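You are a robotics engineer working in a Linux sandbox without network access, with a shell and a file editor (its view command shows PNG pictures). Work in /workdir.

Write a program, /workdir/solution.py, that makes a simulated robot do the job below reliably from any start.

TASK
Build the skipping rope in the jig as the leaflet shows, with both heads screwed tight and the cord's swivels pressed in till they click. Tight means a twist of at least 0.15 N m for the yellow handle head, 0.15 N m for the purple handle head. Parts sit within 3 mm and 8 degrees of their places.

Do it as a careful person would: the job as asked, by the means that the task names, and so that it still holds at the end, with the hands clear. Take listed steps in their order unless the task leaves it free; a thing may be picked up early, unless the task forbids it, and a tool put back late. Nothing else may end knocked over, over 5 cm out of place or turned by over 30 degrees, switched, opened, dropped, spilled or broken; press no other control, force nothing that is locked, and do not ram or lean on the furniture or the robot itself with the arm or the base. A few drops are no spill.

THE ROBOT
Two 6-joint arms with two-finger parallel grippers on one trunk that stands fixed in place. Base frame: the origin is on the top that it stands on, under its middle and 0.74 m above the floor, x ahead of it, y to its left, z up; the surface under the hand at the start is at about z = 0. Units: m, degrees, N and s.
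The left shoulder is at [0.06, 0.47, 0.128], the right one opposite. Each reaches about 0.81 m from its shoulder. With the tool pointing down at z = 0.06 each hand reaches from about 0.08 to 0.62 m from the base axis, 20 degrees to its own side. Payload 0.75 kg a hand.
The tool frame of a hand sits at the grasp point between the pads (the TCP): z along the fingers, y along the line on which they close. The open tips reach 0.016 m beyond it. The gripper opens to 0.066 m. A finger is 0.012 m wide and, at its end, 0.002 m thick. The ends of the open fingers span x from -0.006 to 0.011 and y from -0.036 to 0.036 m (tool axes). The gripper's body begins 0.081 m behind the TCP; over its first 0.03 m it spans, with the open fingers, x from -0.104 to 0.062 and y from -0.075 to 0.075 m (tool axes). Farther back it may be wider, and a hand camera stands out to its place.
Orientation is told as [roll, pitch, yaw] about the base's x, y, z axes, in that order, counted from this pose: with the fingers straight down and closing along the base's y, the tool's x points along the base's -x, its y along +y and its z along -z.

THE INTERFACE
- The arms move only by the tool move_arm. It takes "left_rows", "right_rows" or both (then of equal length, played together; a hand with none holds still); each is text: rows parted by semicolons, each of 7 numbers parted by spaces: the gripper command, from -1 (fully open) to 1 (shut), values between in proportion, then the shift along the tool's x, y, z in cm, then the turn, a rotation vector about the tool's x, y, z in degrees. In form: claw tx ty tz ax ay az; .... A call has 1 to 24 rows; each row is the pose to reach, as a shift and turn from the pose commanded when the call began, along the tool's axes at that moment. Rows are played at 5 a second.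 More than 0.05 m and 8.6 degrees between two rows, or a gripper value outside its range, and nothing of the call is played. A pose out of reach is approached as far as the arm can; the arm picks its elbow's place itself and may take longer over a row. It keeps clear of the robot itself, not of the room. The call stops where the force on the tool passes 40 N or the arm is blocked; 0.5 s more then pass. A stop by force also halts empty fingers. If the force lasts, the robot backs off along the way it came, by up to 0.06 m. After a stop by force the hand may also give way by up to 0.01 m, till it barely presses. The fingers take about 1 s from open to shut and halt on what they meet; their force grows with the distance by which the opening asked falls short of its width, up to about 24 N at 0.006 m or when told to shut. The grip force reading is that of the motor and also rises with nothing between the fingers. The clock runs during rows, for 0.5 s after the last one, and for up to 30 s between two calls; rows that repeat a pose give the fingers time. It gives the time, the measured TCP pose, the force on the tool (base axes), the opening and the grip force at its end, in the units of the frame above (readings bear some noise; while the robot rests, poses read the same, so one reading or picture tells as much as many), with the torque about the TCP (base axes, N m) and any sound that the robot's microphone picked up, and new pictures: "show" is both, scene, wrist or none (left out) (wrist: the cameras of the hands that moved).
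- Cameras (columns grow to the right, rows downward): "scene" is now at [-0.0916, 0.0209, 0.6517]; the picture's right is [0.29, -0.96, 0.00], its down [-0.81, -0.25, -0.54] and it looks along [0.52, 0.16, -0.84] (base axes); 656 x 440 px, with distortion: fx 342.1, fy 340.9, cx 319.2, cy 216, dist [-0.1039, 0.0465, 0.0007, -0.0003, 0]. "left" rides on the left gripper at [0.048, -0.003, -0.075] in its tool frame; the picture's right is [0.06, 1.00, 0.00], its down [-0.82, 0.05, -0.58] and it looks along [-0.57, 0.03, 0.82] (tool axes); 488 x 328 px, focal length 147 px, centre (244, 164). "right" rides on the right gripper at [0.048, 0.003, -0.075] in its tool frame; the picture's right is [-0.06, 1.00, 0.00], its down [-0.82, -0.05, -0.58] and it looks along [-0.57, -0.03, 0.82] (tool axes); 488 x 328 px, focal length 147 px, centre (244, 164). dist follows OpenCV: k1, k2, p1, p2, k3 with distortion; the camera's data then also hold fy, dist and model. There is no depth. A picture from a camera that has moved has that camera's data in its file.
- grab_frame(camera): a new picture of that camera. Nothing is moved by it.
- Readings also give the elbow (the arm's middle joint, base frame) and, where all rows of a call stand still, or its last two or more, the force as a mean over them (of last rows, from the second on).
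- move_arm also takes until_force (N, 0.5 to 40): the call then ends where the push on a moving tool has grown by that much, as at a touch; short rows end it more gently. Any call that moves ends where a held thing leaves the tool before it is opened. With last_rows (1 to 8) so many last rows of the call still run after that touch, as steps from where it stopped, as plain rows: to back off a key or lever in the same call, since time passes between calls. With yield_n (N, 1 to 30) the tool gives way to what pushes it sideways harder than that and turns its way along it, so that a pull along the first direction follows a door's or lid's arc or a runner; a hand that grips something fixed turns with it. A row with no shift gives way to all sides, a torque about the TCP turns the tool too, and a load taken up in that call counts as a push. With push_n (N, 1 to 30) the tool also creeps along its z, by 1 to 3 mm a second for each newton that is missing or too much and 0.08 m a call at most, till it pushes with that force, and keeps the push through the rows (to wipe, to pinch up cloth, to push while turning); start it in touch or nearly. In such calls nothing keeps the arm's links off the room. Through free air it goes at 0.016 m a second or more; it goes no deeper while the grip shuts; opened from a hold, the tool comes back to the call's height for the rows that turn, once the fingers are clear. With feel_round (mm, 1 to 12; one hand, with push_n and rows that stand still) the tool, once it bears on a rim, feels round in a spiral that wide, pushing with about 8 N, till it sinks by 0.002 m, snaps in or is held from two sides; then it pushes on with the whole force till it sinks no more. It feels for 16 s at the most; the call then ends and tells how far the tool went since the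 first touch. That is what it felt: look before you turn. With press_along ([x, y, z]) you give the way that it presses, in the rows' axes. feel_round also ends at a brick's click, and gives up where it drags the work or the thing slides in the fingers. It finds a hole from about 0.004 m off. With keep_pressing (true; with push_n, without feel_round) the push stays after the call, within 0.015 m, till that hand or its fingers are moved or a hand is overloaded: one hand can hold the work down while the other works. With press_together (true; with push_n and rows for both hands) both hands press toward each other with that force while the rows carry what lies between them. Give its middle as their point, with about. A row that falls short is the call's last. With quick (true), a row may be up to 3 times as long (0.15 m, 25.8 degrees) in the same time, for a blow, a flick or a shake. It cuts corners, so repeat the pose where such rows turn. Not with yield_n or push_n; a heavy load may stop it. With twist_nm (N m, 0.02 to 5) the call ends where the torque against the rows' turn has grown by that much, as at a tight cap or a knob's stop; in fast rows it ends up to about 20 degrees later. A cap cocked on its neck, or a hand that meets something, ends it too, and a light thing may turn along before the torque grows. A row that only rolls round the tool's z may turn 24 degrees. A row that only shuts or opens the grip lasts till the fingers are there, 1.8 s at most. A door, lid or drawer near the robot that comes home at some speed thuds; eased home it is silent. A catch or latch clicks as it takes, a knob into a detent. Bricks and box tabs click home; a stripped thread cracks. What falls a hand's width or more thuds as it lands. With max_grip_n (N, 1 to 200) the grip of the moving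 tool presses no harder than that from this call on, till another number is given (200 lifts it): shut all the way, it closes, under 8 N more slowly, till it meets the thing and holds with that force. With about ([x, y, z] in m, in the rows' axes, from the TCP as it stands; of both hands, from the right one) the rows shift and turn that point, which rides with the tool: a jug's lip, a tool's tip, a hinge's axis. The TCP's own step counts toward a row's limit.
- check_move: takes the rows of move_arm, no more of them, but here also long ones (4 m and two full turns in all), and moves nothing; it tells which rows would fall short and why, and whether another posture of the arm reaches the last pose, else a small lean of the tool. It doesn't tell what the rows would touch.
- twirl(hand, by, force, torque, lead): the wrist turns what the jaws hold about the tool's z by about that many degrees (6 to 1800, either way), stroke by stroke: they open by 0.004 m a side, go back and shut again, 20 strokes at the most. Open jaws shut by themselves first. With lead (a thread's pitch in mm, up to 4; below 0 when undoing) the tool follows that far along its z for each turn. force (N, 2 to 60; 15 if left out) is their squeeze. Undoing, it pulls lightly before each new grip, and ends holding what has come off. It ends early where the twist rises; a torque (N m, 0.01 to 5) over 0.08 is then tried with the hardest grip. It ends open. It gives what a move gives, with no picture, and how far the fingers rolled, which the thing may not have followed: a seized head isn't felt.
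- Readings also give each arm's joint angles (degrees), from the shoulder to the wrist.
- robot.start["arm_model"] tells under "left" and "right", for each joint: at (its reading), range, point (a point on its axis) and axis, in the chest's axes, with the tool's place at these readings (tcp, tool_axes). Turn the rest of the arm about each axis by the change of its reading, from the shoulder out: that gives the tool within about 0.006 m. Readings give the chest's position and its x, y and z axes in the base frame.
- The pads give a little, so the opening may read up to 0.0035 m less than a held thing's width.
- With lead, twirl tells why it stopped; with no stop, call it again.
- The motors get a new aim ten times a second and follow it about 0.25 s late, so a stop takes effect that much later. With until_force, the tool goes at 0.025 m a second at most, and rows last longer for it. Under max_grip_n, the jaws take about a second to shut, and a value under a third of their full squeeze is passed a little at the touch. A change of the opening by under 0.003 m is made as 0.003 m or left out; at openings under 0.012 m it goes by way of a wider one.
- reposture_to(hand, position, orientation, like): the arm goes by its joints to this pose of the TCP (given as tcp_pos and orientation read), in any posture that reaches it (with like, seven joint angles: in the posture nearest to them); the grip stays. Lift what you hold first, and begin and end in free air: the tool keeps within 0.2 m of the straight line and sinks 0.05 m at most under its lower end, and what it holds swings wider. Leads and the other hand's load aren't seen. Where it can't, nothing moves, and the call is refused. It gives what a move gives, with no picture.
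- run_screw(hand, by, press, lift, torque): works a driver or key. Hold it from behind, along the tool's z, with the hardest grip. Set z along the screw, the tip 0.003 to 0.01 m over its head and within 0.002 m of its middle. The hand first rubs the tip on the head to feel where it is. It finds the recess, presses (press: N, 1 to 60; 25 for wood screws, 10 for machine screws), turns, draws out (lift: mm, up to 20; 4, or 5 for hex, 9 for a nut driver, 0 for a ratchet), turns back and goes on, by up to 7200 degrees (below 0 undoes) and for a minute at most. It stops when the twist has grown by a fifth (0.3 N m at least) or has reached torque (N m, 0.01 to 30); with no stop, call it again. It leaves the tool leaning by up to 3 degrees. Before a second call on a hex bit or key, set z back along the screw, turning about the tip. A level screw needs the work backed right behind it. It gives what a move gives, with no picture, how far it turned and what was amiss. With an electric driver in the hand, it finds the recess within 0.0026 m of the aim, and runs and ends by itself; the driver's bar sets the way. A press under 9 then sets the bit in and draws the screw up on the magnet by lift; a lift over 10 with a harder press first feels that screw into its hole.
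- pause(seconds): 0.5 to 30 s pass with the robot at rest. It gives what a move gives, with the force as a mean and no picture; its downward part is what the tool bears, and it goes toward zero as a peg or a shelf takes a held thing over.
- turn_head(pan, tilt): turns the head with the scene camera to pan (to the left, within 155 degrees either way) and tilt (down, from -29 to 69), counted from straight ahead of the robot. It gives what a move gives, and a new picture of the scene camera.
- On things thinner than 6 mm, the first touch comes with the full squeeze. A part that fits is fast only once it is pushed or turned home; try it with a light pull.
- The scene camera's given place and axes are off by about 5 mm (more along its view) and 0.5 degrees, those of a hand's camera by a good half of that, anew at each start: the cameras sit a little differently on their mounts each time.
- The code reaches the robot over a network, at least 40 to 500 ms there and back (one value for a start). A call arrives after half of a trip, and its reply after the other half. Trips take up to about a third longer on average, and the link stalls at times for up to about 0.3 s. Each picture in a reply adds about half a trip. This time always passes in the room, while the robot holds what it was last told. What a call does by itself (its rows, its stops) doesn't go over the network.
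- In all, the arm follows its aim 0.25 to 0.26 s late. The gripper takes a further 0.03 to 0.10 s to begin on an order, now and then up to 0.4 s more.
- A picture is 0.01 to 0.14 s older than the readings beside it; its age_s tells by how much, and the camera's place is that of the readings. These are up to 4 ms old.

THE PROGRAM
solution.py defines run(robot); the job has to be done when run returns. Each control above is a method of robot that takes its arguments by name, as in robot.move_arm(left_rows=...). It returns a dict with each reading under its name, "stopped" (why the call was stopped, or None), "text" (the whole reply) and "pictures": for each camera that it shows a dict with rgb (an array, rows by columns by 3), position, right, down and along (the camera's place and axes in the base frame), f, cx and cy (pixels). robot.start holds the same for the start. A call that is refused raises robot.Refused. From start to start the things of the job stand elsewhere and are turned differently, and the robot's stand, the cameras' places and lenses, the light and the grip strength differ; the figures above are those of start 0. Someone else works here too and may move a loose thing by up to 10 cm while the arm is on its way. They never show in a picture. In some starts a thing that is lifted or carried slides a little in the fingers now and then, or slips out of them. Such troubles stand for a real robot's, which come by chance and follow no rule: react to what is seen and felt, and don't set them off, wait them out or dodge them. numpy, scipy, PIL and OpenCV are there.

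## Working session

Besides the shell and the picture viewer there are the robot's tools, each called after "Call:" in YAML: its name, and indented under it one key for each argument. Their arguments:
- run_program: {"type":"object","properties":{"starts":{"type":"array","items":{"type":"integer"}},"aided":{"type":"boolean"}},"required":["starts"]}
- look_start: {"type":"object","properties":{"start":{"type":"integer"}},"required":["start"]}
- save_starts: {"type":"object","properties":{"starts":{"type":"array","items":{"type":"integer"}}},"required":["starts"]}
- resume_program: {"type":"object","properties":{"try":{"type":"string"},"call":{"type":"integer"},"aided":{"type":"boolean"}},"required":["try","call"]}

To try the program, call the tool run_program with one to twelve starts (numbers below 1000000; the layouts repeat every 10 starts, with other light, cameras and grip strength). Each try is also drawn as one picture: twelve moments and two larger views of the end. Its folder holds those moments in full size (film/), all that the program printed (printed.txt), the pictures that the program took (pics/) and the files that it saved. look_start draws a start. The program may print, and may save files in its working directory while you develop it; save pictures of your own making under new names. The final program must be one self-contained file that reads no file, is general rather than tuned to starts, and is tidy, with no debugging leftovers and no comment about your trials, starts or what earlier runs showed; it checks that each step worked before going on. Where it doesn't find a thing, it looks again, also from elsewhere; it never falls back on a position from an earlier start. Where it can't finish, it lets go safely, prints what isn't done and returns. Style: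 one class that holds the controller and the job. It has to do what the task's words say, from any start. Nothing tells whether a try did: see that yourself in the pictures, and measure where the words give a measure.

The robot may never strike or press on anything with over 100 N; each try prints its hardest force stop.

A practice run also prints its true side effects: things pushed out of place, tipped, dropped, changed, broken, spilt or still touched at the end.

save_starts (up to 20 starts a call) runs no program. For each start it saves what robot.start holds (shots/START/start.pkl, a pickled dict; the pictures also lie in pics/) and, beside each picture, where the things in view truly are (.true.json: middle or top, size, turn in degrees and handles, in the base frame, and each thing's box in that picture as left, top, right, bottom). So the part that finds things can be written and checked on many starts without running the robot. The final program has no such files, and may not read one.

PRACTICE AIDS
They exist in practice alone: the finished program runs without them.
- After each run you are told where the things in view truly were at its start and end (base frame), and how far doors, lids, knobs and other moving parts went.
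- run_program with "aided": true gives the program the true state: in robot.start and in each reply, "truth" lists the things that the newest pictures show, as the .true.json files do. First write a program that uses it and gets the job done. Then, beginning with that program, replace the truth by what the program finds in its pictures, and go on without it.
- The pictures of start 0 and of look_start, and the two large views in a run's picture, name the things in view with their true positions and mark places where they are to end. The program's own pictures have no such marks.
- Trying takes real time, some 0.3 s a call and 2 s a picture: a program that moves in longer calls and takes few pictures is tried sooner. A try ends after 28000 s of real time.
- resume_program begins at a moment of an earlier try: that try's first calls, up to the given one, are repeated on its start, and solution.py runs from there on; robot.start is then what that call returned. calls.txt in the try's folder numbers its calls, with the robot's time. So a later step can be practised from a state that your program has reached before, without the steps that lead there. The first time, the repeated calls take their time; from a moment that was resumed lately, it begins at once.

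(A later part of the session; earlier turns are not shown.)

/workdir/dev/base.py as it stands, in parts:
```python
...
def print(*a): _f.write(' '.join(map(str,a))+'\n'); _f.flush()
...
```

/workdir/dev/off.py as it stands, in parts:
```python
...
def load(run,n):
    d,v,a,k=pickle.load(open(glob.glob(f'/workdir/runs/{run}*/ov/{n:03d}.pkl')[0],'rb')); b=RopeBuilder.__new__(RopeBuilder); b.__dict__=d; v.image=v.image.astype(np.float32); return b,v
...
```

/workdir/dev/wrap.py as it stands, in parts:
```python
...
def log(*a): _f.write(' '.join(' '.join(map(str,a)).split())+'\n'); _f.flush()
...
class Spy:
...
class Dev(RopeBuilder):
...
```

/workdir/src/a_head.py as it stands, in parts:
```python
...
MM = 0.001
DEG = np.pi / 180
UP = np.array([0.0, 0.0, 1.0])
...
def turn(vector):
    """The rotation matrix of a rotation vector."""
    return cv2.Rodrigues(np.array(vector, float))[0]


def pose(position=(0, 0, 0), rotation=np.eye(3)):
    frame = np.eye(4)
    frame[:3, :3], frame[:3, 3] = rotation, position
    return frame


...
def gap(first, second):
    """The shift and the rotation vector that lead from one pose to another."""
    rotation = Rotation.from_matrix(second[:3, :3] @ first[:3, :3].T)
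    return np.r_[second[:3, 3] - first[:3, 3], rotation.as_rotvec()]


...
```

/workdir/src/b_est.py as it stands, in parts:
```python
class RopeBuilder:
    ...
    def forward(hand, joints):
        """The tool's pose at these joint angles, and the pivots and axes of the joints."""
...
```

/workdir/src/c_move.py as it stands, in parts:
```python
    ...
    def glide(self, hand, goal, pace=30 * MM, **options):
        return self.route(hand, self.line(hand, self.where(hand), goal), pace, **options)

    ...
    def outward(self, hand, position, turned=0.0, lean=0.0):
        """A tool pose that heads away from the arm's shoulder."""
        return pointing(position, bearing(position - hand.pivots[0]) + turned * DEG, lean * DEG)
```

```bash
cd /workdir && cat dev/wrap.py dev/x5.py dev/mk.sh dev/off.py dev/raw.py dev/mont.py; ls runs/013_start20; tail -30 runs/013_start20/out.txt | cut -c1-600
```

```text
# ======================= development wrapper =======================
import pickle, os, time, copy, traceback
np.set_printoptions(precision=1, suppress=True, linewidth=220)
_f=open('out.txt','w')
def log(*a): _f.write(' '.join(' '.join(map(str,a)).split())+'\n'); _f.flush()
def ps(M): return f'{M[:3,3]*1e3} t{np.array([M[0,2],M[1,2]])/DEG} h{bearing(M[:,0])/DEG:.0f}'
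class Spy:
    def __init__(s,r): s.r=r; s.n=0; s.start=r.start; s.Refused=r.Refused; s.truth=r.start.get('truth'); s.calls=open('rc.txt','w')
    def __getattr__(s,name):
        def call(**k):
            o=getattr(s.r,name)(**k); s.n+=1
            if o.get('truth') and o.get('pictures'): s.truth=o['truth']
            if 'clock' in o:
                h=k.get('hand') or ('right' if 'right_rows' in k else 'left'); s.last=o
                extra=[l for l in o['text'].split('\n') if not l.startswith(('clock','left_','right_','chest','head pan','left joints','right joints'))]
                line=f"{s.n} {o['clock']} {name} {h} { {a:b for a,b in k.items() if 'rows' not in a and a!='hand'} } {o[h+'_tcp_pos']} F{o[h+'_ft_force']} M{o[h+'_moment']} w{o[h+'_gripper_width']} g{o[h+'_finger_force']} {extra or ''}"
                s.calls.write(line+'\n'); s.calls.flush()
                if extra or o['stopped'] or name=='twirl' or 'push_n' in k: log('  >',line)
            return o
        return call
class Dev(RopeBuilder):
    def fit(self,view,*a,**k):
        os.makedirs('ov',exist_ok=True); n=self.robot.n
        r=self.robot; self.robot=None; im=view.image; view.image=im.astype(np.float16); pickle.dump((self.__dict__,view,a,k),open(f'ov/{n:03d}.pkl','wb')); self.robot=r; view.image=im
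        out=super().fit(view,*a,**k)
        im=cv2.resize(np.clip(view.image[...,::-1],0,255).astype(np.uint8),None,fx=3,fy=3,interpolation=cv2.INTER_CUBIC)
        for o in self.outlines(view):
            e,f=find_edges(view.image,o,1.5)
            for u,g in zip(o.pixels,f): cv2.circle(im,tuple(np.round((u+.5)*3-.5).astype(int).tolist()),1,(0,255,0) if g else (0,0,255),-1)
        cv2.imwrite(f'ov/{n:03d}.jpg',im)
        log(' look',n,view.camera.name,' '.join(f'{(t.colour or " ")[0]}{t.kind[:3]}:{t.support:.1f}' for t in self.known() if t.shown>.3 and t.support<.5),' '.join(f'HELD {t.support:.1f} '+ps(self.local(t)) for t in self.known() if t.parent and t.parent.kind=='hand'))
        return out
    def settle(self,hand,goal,point=(0,0,0),*a,**k):
        n=self.robot.n; r=super().settle(hand,goal,point,*a,**k)
        log(' settle',self.robot.n-n,'calls err',(apply(self.where(hand),point)-apply(goal,point))*1e3,gap(goal,self.where(hand))[3:]/DEG); return r
    def recognise(self,view):
        f=super().recognise(view); log(' missing',[t.name for t in self.things if not t.found][:4],'finds',[(t.name,(p[:2,3]*1e3).round().tolist(),round(tilt(p)/DEG)) for t,p in f][:4],len(f)) if any(not t.found for t in self.things) else 0; return f
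    def dip(self,hand,depth,force):
        n=self.robot.n; r=super().dip(hand,depth,force); log(f' dip {depth*1e3:.1f} sunk {r*1e3:.1f} in {self.robot.n-n}',hand.force); return r
    def hover(self,hand,thing,seat,other):
        super().hover(hand,thing,seat,other); log(' hovering',thing.name,gap(seat(),self.where(thing))[:3]*1e3,'at',self.where(thing)[:3,3]*1e3)
        T=self.robot.truth
        if T:
            for t in (T['things'] if isinstance(T,dict) else T):
                if length(self.where(thing)[:2,3]-t['centre'][:2])<.02 and t['foot_top_z'][1]>.14: log('   TRUE',t['name'],t['centre'],t['yaw'],t['tilt'],t['foot_top_z'])
    def mark(self,name):
        r=self.robot; self.robot=None; pickle.dump(self.__dict__,open(f'ck_{r.n}.pkl','wb')); self.robot=r; log('MARK',name,r.n)
    def calib(self):
        sd=np.sqrt(np.abs(np.diag(self.covariance)))
        for h in self.hands:
            i=np.r_[h.slot,h.camera.slot]; u=np.r_[[1/DEG]*6,[1e3]*6,[1/DEG]*3]
            log(h.name,(self.state[i]*u).round(2).tolist(),'sd',(sd[i]*u).round(2).tolist(),self.state[h.camera.edge_bias].round(2).tolist())
def resume(robot,path):
    b=Dev.__new__(Dev); b.__dict__=pickle.load(open('/workdir/runs/'+path,'rb')); b.robot=Spy(robot); b.robot.n=int(path.split('_')[-1][:-4]); return b
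def tr(b,*names):
    T=b.robot.truth
    if not T: return
    for t in (T['things'] if isinstance(T,dict) else T):
        if any(n in t['name'] for n in names): log('   TRUE',t['name'],t['centre'],'yaw',t['yaw'],'tilt',t['tilt'],t['foot_top_z'])
def run(robot):
    b=Dev(Spy(robot))
    b.survey(); b.calib(); b.mark('survey')
    for c in ('purple','yellow'): b.set_core(c)
    b.watch_jig(); b.look(b.right.camera); b.mark('cores')
    for s in STACKING:
        log('STEP',s); t=b.stack(*s); log('stacked',ps(b.local(t)),round(t.support,2),round(t.shown,2))
    b.mark('stack')
cd /workdir; cat src/a_head.py src/b_est.py src/c_move.py src/d_job.py dev/wrap.py dev/$1.py > solution.py; python3 -m py_compile solution.py
import pickle,glob,sys,time,json,os
exec(''.join(open(f).read() for f in sorted(glob.glob('/workdir/src/*.py'))))
np.set_printoptions(precision=2, suppress=True, linewidth=220)
def load(run,n):
    d,v,a,k=pickle.load(open(glob.glob(f'/workdir/runs/{run}*/ov/{n:03d}.pkl')[0],'rb')); b=RopeBuilder.__new__(RopeBuilder); b.__dict__=d; v.image=v.image.astype(np.float32); return b,v
def ps(M): return f'{M[:3,3]*1e3} t{np.array([M[0,2],M[1,2]])/DEG} h{bearing(M[:,0])/DEG:.0f}'
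def overlay(b,view,sc=3):
    im=cv2.resize(np.clip(view.image[...,::-1],0,255).astype(np.uint8),None,fx=sc,fy=sc,interpolation=cv2.INTER_CUBIC)
    for o in b.outlines(view):
        e,f=find_edges(view.image,o,1.5)
        for u,g in zip(o.pixels,f): cv2.circle(im,tuple(np.round((u+.5)*sc-.5).astype(int).tolist()),1,(0,255,0) if g else (0,0,255),-1)
    return im
import sys,pickle,cv2,numpy as np
# usage: raw.py out cols scale x0,y0,x1,y1 run n n n
a=sys.argv[1:]; out,cols,sc=a[0],int(a[1]),float(a[2]); c=list(map(int,a[3].split(','))); ims=[]
for n in a[5:]:
    v=pickle.load(open(f'runs/{a[4]}/ov/{int(n):03d}.pkl','rb'))[1]
    im=(np.clip(v.image[c[1]:c[3],c[0]:c[2],::-1].astype(np.float32)/255,0,1)**.7*255).astype(np.uint8)
    im=cv2.resize(im,None,fx=sc,fy=sc,interpolation=cv2.INTER_CUBIC); cv2.putText(im,n,(3,14),0,.5,(0,0,255),1); ims.append(im)
while len(ims)%cols: ims.append(0*ims[0])
cv2.imwrite(out,np.vstack([np.hstack(ims[i:i+cols]) for i in range(0,len(ims),cols)]))
import sys, cv2, numpy as np
# usage: mont.py out cols scale [crop x0,y0,x1,y1] [rot] files...
a=sys.argv[1:]; out=a[0]; cols=int(a[1]); sc=float(a[2]); a=a[3:]
crop=None; rot=False
if a[0]=='crop': crop=list(map(int,a[1].split(','))); a=a[2:]
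if a[0]=='rot': rot=True; a=a[1:]
ims=[]
for f in a:
    im=cv2.imread(f)
    if crop: im=im[crop[1]:crop[3],crop[0]:crop[2]]
    if rot: im=im[::-1,::-1].copy()
    im=cv2.resize(im,None,fx=sc,fy=sc,interpolation=cv2.INTER_CUBIC if sc>1 else cv2.INTER_AREA)
    cv2.putText(im,f.split('/')[-1][:-4],(3,14),0,.5,(0,0,255),1)
    ims.append(im)
H=max(i.shape[0] for i in ims); W=max(i.shape[1] for i in ims)
ims=[np.pad(i,((0,H-i.shape[0]),(0,W-i.shape[1]),(0,0))) for i in ims]
while len(ims)%cols: ims.append(np.zeros_like(ims[0]))
cv2.imwrite(out,np.vstack([np.hstack(ims[i:i+cols]) for i in range(0,len(ims),cols)]))
calls.txt
ck_115.pkl
ck_26.pkl
film
film.png
out.txt
ov
pics
printed.txt
rc.txt
solution.py
settle 7 calls err [-0.2 0.3 -1.2] [0.2 0.1 0.5]
look 538 left HELD 0.9 [-0.8 -0.2 19.3] t[0.9 0.3] h-171
look 539 right pswi:0.2 HELD 0.0 [-0.8 -0.2 19.3] t[0.9 0.3] h-171
settle 11 calls err [ 0.3 -0. -0.5] [ 0.2 -0.4 0.5]
look 551 left HELD 1.0 [-0.8 -0.1 19. ] t[0.8 0.4] h-171
look 552 right pswi:0.2 HELD 0.0 [-0.8 -0.1 19. ] t[0.8 0.4] h-171
hovering yellow ring [-0.3 -0.6 -0.5] at [330.7 95.1 147.1]
TRUE purple handle core [0.338, 0.092, 0.076] 0.0 0 [0.008, 0.145]
TRUE yellow foam ring [0.337, 0.091, 0.157] -169.0 1 [0.148, 0.166]
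dip 7.0 sunk 7.4 in 9 [ 1. -0.6 0.4]
look 564 left
stacked [ 0.3 0.5 91.4] t[0. 0.] h-90 1.0 0.63
STEP ('purple', 'ring', 'purple')
look 569 left wcou:0.0
> 570 798.6 move_arm left {} [0.183, 0.4266, 0.0484] F[0.3, 0.2, 0.4] M[0.05, 0.06, -0.04] w0.0437 g0.0 ["left hand out of reach, approached as far as the arm can: row 4 (row 4: the arm would meet the robot's body; short by 0.006 m and 0.0 degrees)"]
> 571 799.4 move_arm left {} [0.1828, 0.4266, 0.0482] F[0.8, 0.0, 2.0] M[0.03, 0.07, -0.05] w0.0437 g0.1 ["left hand out of reach, approached as far as the arm can: row 1 (row 1: the arm would meet the robot's body; short by 0.006 m and 0.0 degrees)"]
> 572 800.3 move_arm left {} [0.1826, 0.4267, 0.048] F[0.3, 0.1, 1.1] M[0.01, 0.03, -0.01] w0.0437 g0.1 ["left hand out of reach, approached as far as the arm can: row 1 (row 1: the arm would meet the robot's body; short by 0.005 m and 2.0 degrees)"]
> 573 801.1 move_arm left {} [0.1825, 0.4267, 0.0479] F[0.1, -0.7, -0.2] M[0.02, 0.04, 0.0] w0.0437 g0.0 ["left hand out of reach, approached as far as the arm can: row 1 (row 1: the arm would meet the robot's body; short by 0.005 m and 0.0 degrees)"]
> 574 802.0 move_arm left {} [0.1826, 0.4268, 0.0479] F[0.7, 0.2, 0.7] M[0.06, 0.08, 0.01] w0.0437 g0.1 ["left hand out of reach, approached as far as the arm can: row 1 (row 1: the arm would meet the robot's body; short by 0.005 m and 0.0 degrees)"]
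> 575 802.8 move_arm left {} [0.1824, 0.4269, 0.0478] F[0.1, -0.2, 1.6] M[0.02, 0.06, 0.0] w0.0437 g0.0 ["left hand out of reach, approached as far as the arm can: row 1 (row 1: the arm would meet the robot's body; short by 0.004 m and 0.0 degrees)"]
> 576 803.6 move_arm left {} [0.1823, 0.4269, 0.0477] F[0.5, -0.3, 0.7] M[0.04, 0.09, -0.01] w0.0437 g0.1 ["left hand out of reach, approached as far as the arm can: row 1 (row 1: the arm would meet the robot's body; short by 0.005 m and 0.0 degrees)"]
> 577 804.5 move_arm left {} [0.1822, 0.4269, 0.0476] F[-0.9, 0.3, 1.0] M[0.06, 0.04, -0.03] w0.0437 g0.1 ["left hand out of reach, approached as far as the arm can: row 1 (row 1: the arm would meet the robot's body; short by 0.004 m and 0.0 degrees)"]
> 578 805.3 move_arm left {} [0.1821, 0.427, 0.0475] F[-0.1, -0.2, 0.9] M[0.03, 0.04, 0.0] w0.0437 g0.0 ["left hand out of reach, approached as far as the arm can: row 1 (row 1: the arm would meet the robot's body; short by 0.004 m and 0.0 degrees)"]
> 579 806.1 move_arm left {} [0.1821, 0.427, 0.0472] F[0.2, -0.3, 1.1] M[0.03, 0.07, 0.02] w0.0437 g0.2 ["left hand out of reach, approached as far as the arm can: row 1 (row 1: the arm would meet the robot's body; short by 0.004 m and 0.0 degrees)"]
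> 580 807.0 move_arm left {} [0.182, 0.427, 0.0472] F[-0.9, -0.1, 0.6] M[0.04, 0.02, -0.01] w0.0437 g0.0 ["left hand out of reach, approached as far as the arm can: row 1 (row 1: the arm would meet the robot's body; short by 0.004 m and 0.0 degrees)"]
> 581 808.0 move_arm left {} [0.1819, 0.427, 0.0471] F[0.5, -0.5, 0.7] M[0.06, 0.05, 0.0] w0.0437 g0.0 ["left hand out of reach, approached as far as the arm can: row 2 (row 2: the arm would meet the robot's body; short by 0.01 m and 0.0 degrees)"]
> 582 808.8 move_arm left {} [0.1823, 0.4266, 0.0469] F[0.7, 0.2, 1.2] M[0.01, 0.06, 0.02] w0.0437 g0.1 ["left hand out of reach, approached as far as the arm can: row 1 (row 1: the arm would meet the robot's body; short by 0.003 m and 0.0 degrees)"]
> 583 809.7 move_arm left {} [0.1816, 0.4266, 0.0463] F[-0.3, 0.6, 0.9] M[0.03, 0.06, -0.01] w0.0437 g0.0 ["left hand out of reach, approached as far as the arm can: row 1 (row 1: the arm would meet the robot's body; short by 0.005 m and 3.0 degrees)"]
> 584 810.7 move_arm left {} [0.1815, 0.4266, 0.0462] F[1.4, -0.5, -0.3] M[0.0, -0.01, -0.01] w0.0437 g0.1 ["left hand out of reach, approached as far as the arm can: row 2 (row 2: the arm would meet the robot's body; short by 0.007 m and 1.0 degrees)"]
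settle 14 calls err [-3.4 -2.2 26.2] [-0.8 0.1 -0.1]
```

View /workdir/start0/pics/000_scene.png

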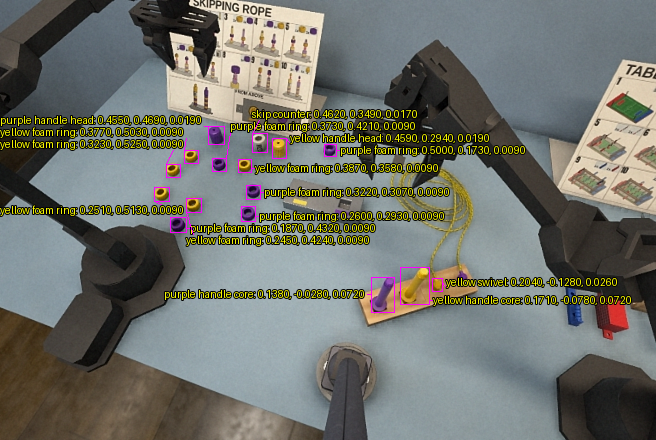

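View /workdir/runs/013_start20/film.png

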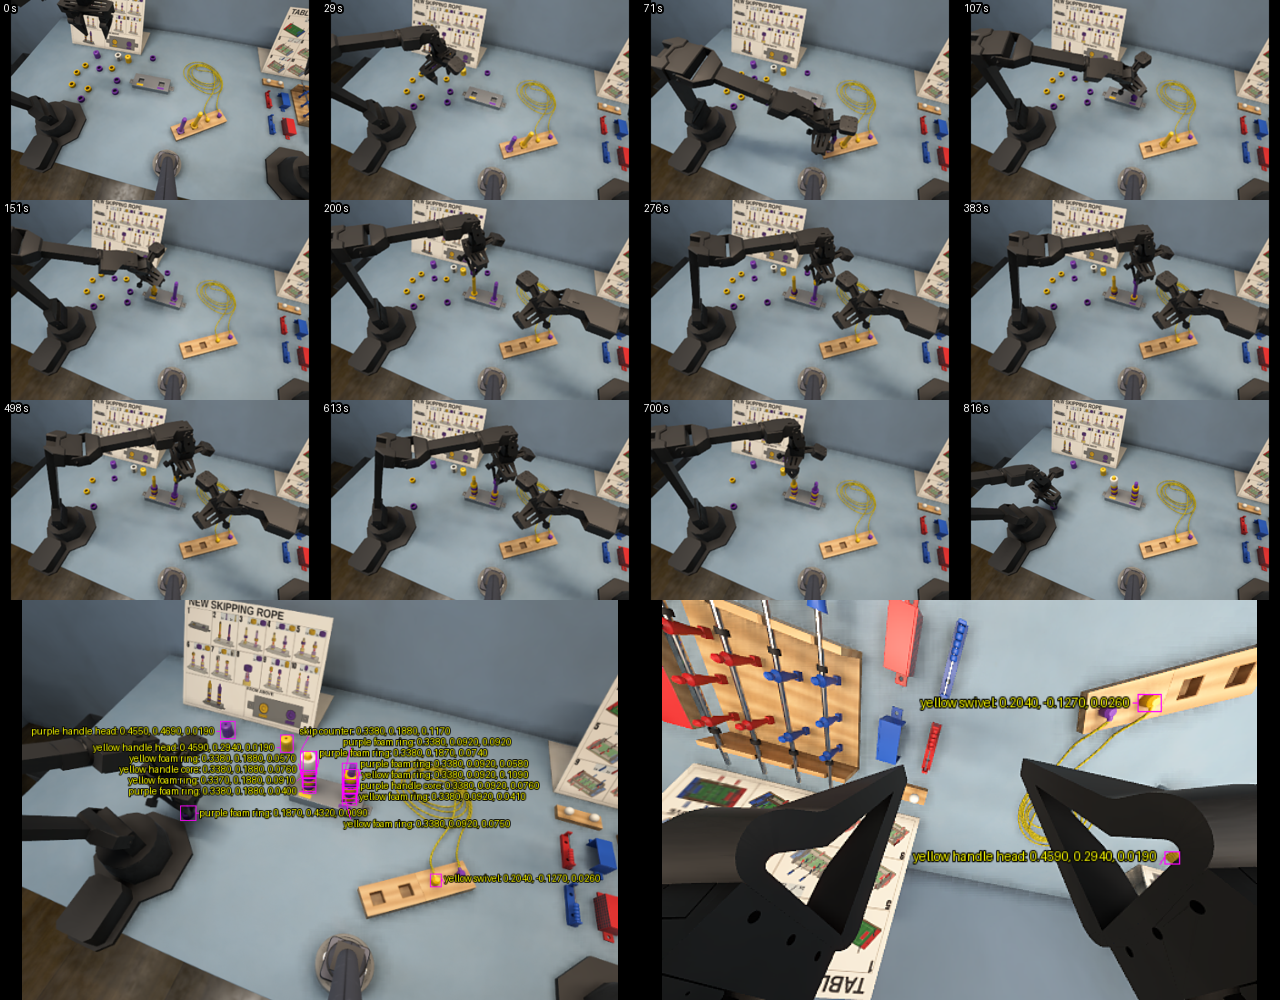

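```bash
cd /workdir && grep -n -A28 "STEP ('yellow', 'counter'" runs/013_start20/out.txt | cut -c1-200; ls v | head -50; ls runs/013_start20/film
```

```text
184:STEP ('yellow', 'counter', 'white')
185-look 462 left
186-look 464 left phea:0.4 prin:0.0 wcou:0.0
187-missing ['white counter'] finds [] 0
188-look 465 left prin:0.0
189-missing ['white counter'] finds [] 0
190-look 469 scene
191-missing ['white counter'] finds [('white counter', [387.0, 317.0], 0)] 1
192-look 469 scene
193-look 471 left
194-settle 1 calls err [ 0.3 -0.5 0.7] [-0.1 -0. 0.1]
195-look 478 left HELD 0.9 [-0.1 0.2 20.7] t[ 0.2 -0.5] h-170
196-look 479 right rac:0.4 pswi:0.1 HELD 0.0 [-0.1 0.2 20.7] t[ 0.2 -0.5] h-170
197-settle 0 calls err [-0.1 0.2 0.9] [ 0. -0. -0.3]
198-look 481 left HELD 0.8 [-0. 0.3 20.6] t[ 0.2 -0.5] h-170
199-look 482 right rac:0.5 pswi:0.1 HELD 0.0 [-0. 0.2 20.6] t[ 0.2 -0.6] h-170
200-settle 2 calls err [-0.3 -0.3 -1.1] [0.1 0.1 0.3]
201-look 485 left HELD 0.9 [-0. 0.3 20.6] t[ 0.1 -0.7] h-170
202-look 486 right pswi:0.1 HELD 0.0 [-0. 0.2 20.6] t[ 0.1 -0.7] h-170
203-settle 2 calls err [-0.2 0.2 -1. ] [0.2 0.1 0.7]
204-look 489 left HELD 0.8 [-0. 0.2 20.7] t[-0. -0.7] h-170
205-look 490 right rac:0.5 pswi:0.2 HELD 0.0 [-0. 0.2 20.7] t[-0. -0.7] h-170
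206-settle 1 calls err [ 0.1 0.3 -0.1] [-0.1 0. 0.2]
207-look 492 left HELD 0.8 [-0.1 0.3 20.7] t[ 0.1 -0.8] h-170
208-look 493 right pswi:0.2 HELD 0.0 [-0.1 0.3 20.7] t[ 0.1 -0.8] h-170
209-settle 4 calls err [ 0.2 -0.2 0.2] [-0.2 -0.2 0.1]
210-hovering white counter [ 0.2 -0.2 0.2] at [330.8 191.8 146.9]
211-TRUE yellow handle core [0.338, 0.188, 0.076] 0.0 0 [0.008, 0.145]
212-TRUE skip counter [0.337, 0.187, 0.164] -161.0 1 [0.146, 0.181]
a.png
b.png
c.png
d.png
00_0s.png
01_29s.png
02_71s.png
03_107s.png
04_151s.png
05_200s.png
06_276s.png
07_383s.png
08_498s.png
09_613s.png
10_700s.png
11_816s.png
```

```bash
cd /workdir && cat > dev/x6.py <<'EOF'
def run(robot):
    b=Dev(Spy(robot)); h=b.left
    b.glide(h,b.outward(h,h.pivots[0]*[1,1,0]+(0.2,-0.05,0.15)))
    def chk(tool):
        origin=np.linalg.inv(b.forward(h,h.aim)[0]); rows=[]
        for t in (tool@pose(-55*MM*UP),tool):
            s=gap(np.eye(4),origin@t); rows.append(" ".join(f"{v:.4f}" for v in (-0.33,*s[:3]*100,*s[3:]/DEG)))
        return robot.check_move(left_rows=";".join(rows))
    first=True
    log(h.pivots[0])
    for r in (0.09,0.11,0.13,0.15,0.17,0.19):
        for lean in (0,-10,-20,-30):
            s=''
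            for turned in (0,30,60,90,120,150,175):
                o=chk(b.outward(h,h.pivots[0]*[1,1,0]+turn(-17*DEG*UP)@(r,0,0.02),turned,lean if turned<=90 else -lean))
                if first or (r==0.19 and lean==0 and turned==0): log({k:v for k,v in o.items()}); first=False
                s+='.' if 'short by' in o['text'] else 'Y'
            log(r,lean,s)
EOF
sh dev/mk.sh x6; python3 - <<'EOF'
import json,glob,numpy as np
for s in range(10):
    seen={}
    for f in glob.glob(f'/workdir/shots/{s}/pics/*.true.json'):
        T=json.load(open(f)); T=T['things'] if isinstance(T,dict) else T
        for t in T: seen[tuple(t['centre'])]=t['name']
    d=sorted((round(float(np.hypot(c[0]-.06,c[1]-.47)),3),n[:11]) for c,n in seen.items() if 'core' not in n and 'swivel' not in n)
    print(s,d[:2],d[-1])
EOF
```

```text
0 [(0.133, 'purple foam'), (0.191, 'yellow foam')] (0.531, 'purple foam')
1 [(0.17, 'purple foam'), (0.187, 'purple foam')] (0.493, 'yellow hand')
2 [(0.145, 'purple foam'), (0.201, 'purple foam')] (0.458, 'yellow foam')
3 [(0.166, 'yellow foam'), (0.201, 'purple foam')] (0.467, 'yellow hand')
4 [(0.19, 'yellow foam'), (0.227, 'purple foam')] (0.551, 'yellow hand')
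5 [(0.132, 'purple foam'), (0.193, 'purple foam')] (0.433, 'yellow hand')
6 [(0.127, 'purple foam'), (0.211, 'yellow foam')] (0.55, 'yellow hand')
7 [(0.146, 'purple foam'), (0.196, 'purple foam')] (0.428, 'yellow hand')
8 [(0.14, 'purple foam'), (0.206, 'yellow foam')] (0.401, 'yellow hand')
9 [(0.196, 'purple foam'), (0.2, 'yellow foam')] (0.466, 'purple foam')
```

Call:
run_program:
  starts: [20]
  aided: true

```text
start 20: the program ran to its end; ended at 24 s after 169 calls; force stops 0; side effects: none; picture: runs/014_start20/film.png
truly, at the start (base frame, m): yellow handle core middle [0.171, -0.078, 0.072], turned -57.0 degrees; purple handle core middle [0.138, -0.027, 0.072], turned -57.0 degrees; purple foam ring middle [0.187, 0.432, 0.009], turned -127.0 degrees; yellow foam ring middle [0.25, 0.513, 0.009], turned -87.0 degrees; purple foam ring middle [0.321, 0.307, 0.009], turned -94.0 degrees; yellow foam ring middle [0.387, 0.358, 0.009], turned -58.0 degrees; yellow foam ring middle [0.245, 0.424, 0.009], turned -69.0 degrees; purple foam ring middle [0.26, 0.293, 0.009], turned -85.0 degrees; yellow foam ring middle [0.323, 0.525, 0.009], turned -107.0 degrees; purple foam ring middle [0.5, 0.174, 0.009], turned -66.0 degrees; yellow foam ring middle [0.376, 0.503, 0.009], turned -112.0 degrees; purple foam ring middle [0.373, 0.421, 0.009], turned -108.0 degrees; skip counter middle [0.462, 0.349, 0.017], turned -67.0 degrees; yellow handle head middle [0.459, 0.294, 0.019], turned -94.0 degrees; yellow swivel middle [0.204, -0.128, 0.026], turned -57.0 degrees; purple handle head middle [0.455, 0.469, 0.019], turned -88.0 degrees
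truly, at the end (base frame, m): yellow handle core middle [0.171, -0.078, 0.072], turned -57.0 degrees; purple handle core middle [0.138, -0.027, 0.072], turned -57.0 degrees; purple foam ring middle [0.187, 0.432, 0.009], turned -127.0 degrees; yellow foam ring middle [0.25, 0.513, 0.009], turned -87.0 degrees; purple foam ring middle [0.321, 0.307, 0.009], turned -94.0 degrees; yellow foam ring middle [0.387, 0.358, 0.009], turned -58.0 degrees; yellow foam ring middle [0.245, 0.424, 0.009], turned -69.0 degrees; purple foam ring middle [0.26, 0.293, 0.009], turned -85.0 degrees; yellow foam ring middle [0.323, 0.525, 0.009], turned -107.0 degrees; purple foam ring middle [0.5, 0.174, 0.009], turned -66.0 degrees; yellow foam ring middle [0.376, 0.503, 0.009], turned -112.0 degrees; purple foam ring middle [0.373, 0.421, 0.009], turned -108.0 degrees; skip counter middle [0.462, 0.349, 0.017], turned -67.0 degrees; yellow handle head middle [0.459, 0.294, 0.019], turned -94.0 degrees; yellow swivel middle [0.204, -0.128, 0.026], turned -57.0 degrees; purple handle head middle [0.455, 0.469, 0.019], turned -88.0 degrees
```

```bash
cd /workdir && cut -c1-700 runs/014_start20/out.txt
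```

```text
[0.1 0.5 0.1]
{'stopped': None, 'text': "left hand would fall short: row 1, 2 (row 1: the arm would meet the robot's body; short by 0.039 m and 1.0 degrees; no clear posture reaches the last pose from here)", 'left hand would fall short': "row 1, 2 (row 1: the arm would meet the robot's body; short by 0.039 m and 1.0 degrees; no clear posture reaches the last pose from here)", 'truth': [{'name': 'yellow handle core', 'centre': [0.171, -0.078, 0.072], 'size': [0.03, 0.03, 0.137], 'yaw': -57.0, 'tilt': 0, 'foot_top_z': [0.004, 0.141]}, {'name': 'purple handle core', 'centre': [0.138, -0.027, 0.072], 'size': [0.03, 0.03, 0.137], 'yaw': -57.0, 'tilt': 0, 'foot_top_z': [0.004, 0.141]}, {'name': 'purple foam ri
0.09 0 .......
0.09 -10 .......
0.09 -20 .......
0.09 -30 .......
0.11 0 .......
0.11 -10 .......
0.11 -20 .......
0.11 -30 .......
0.13 0 .......
0.13 -10 Y.....Y
0.13 -20 Y......
0.13 -30 YY.....
0.15 0 Y......
0.15 -10 YY....Y
0.15 -20 YY...Y.
0.15 -30 YYY..Y.
0.17 0 YY...YY
0.17 -10 YYY..YY
0.17 -20 YYY.YY.
0.17 -30 YYY.YY.
{'stopped': None, 'text': 'every row is in reach', 'every row is in reach': '', 'truth': [{'name': 'yellow handle core', 'centre': [0.171, -0.078, 0.072], 'size': [0.03, 0.03, 0.137], 'yaw': -57.0, 'tilt': 0, 'foot_top_z': [0.004, 0.141]}, {'name': 'purple handle core', 'centre': [0.138, -0.027, 0.072], 'size': [0.03, 0.03, 0.137], 'yaw': -57.0, 'tilt': 0, 'foot_top_z': [0.004, 0.141]}, {'name': 'purple foam ring', 'centre': [0.187, 0.432, 0.009], 'size': [0.03, 0.029, 0.017], 'yaw': -127.0, 'tilt': 0, 'foot_top_z': [0.0, 0.017]}, {'name': 'yellow foam ring', 'centre': [0.25, 0.513, 0.009], 'size': [0.03, 0.029, 0.017], 'yaw': -87.0, 'tilt': 0, 'foot_top_z': [0.0, 0.017]}, {'name': 'purple f
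0.19 0 YYYYYYY
0.19 -10 YYYYYYY
0.19 -20 YYYYYY.
0.19 -30 YYYYYY.
```

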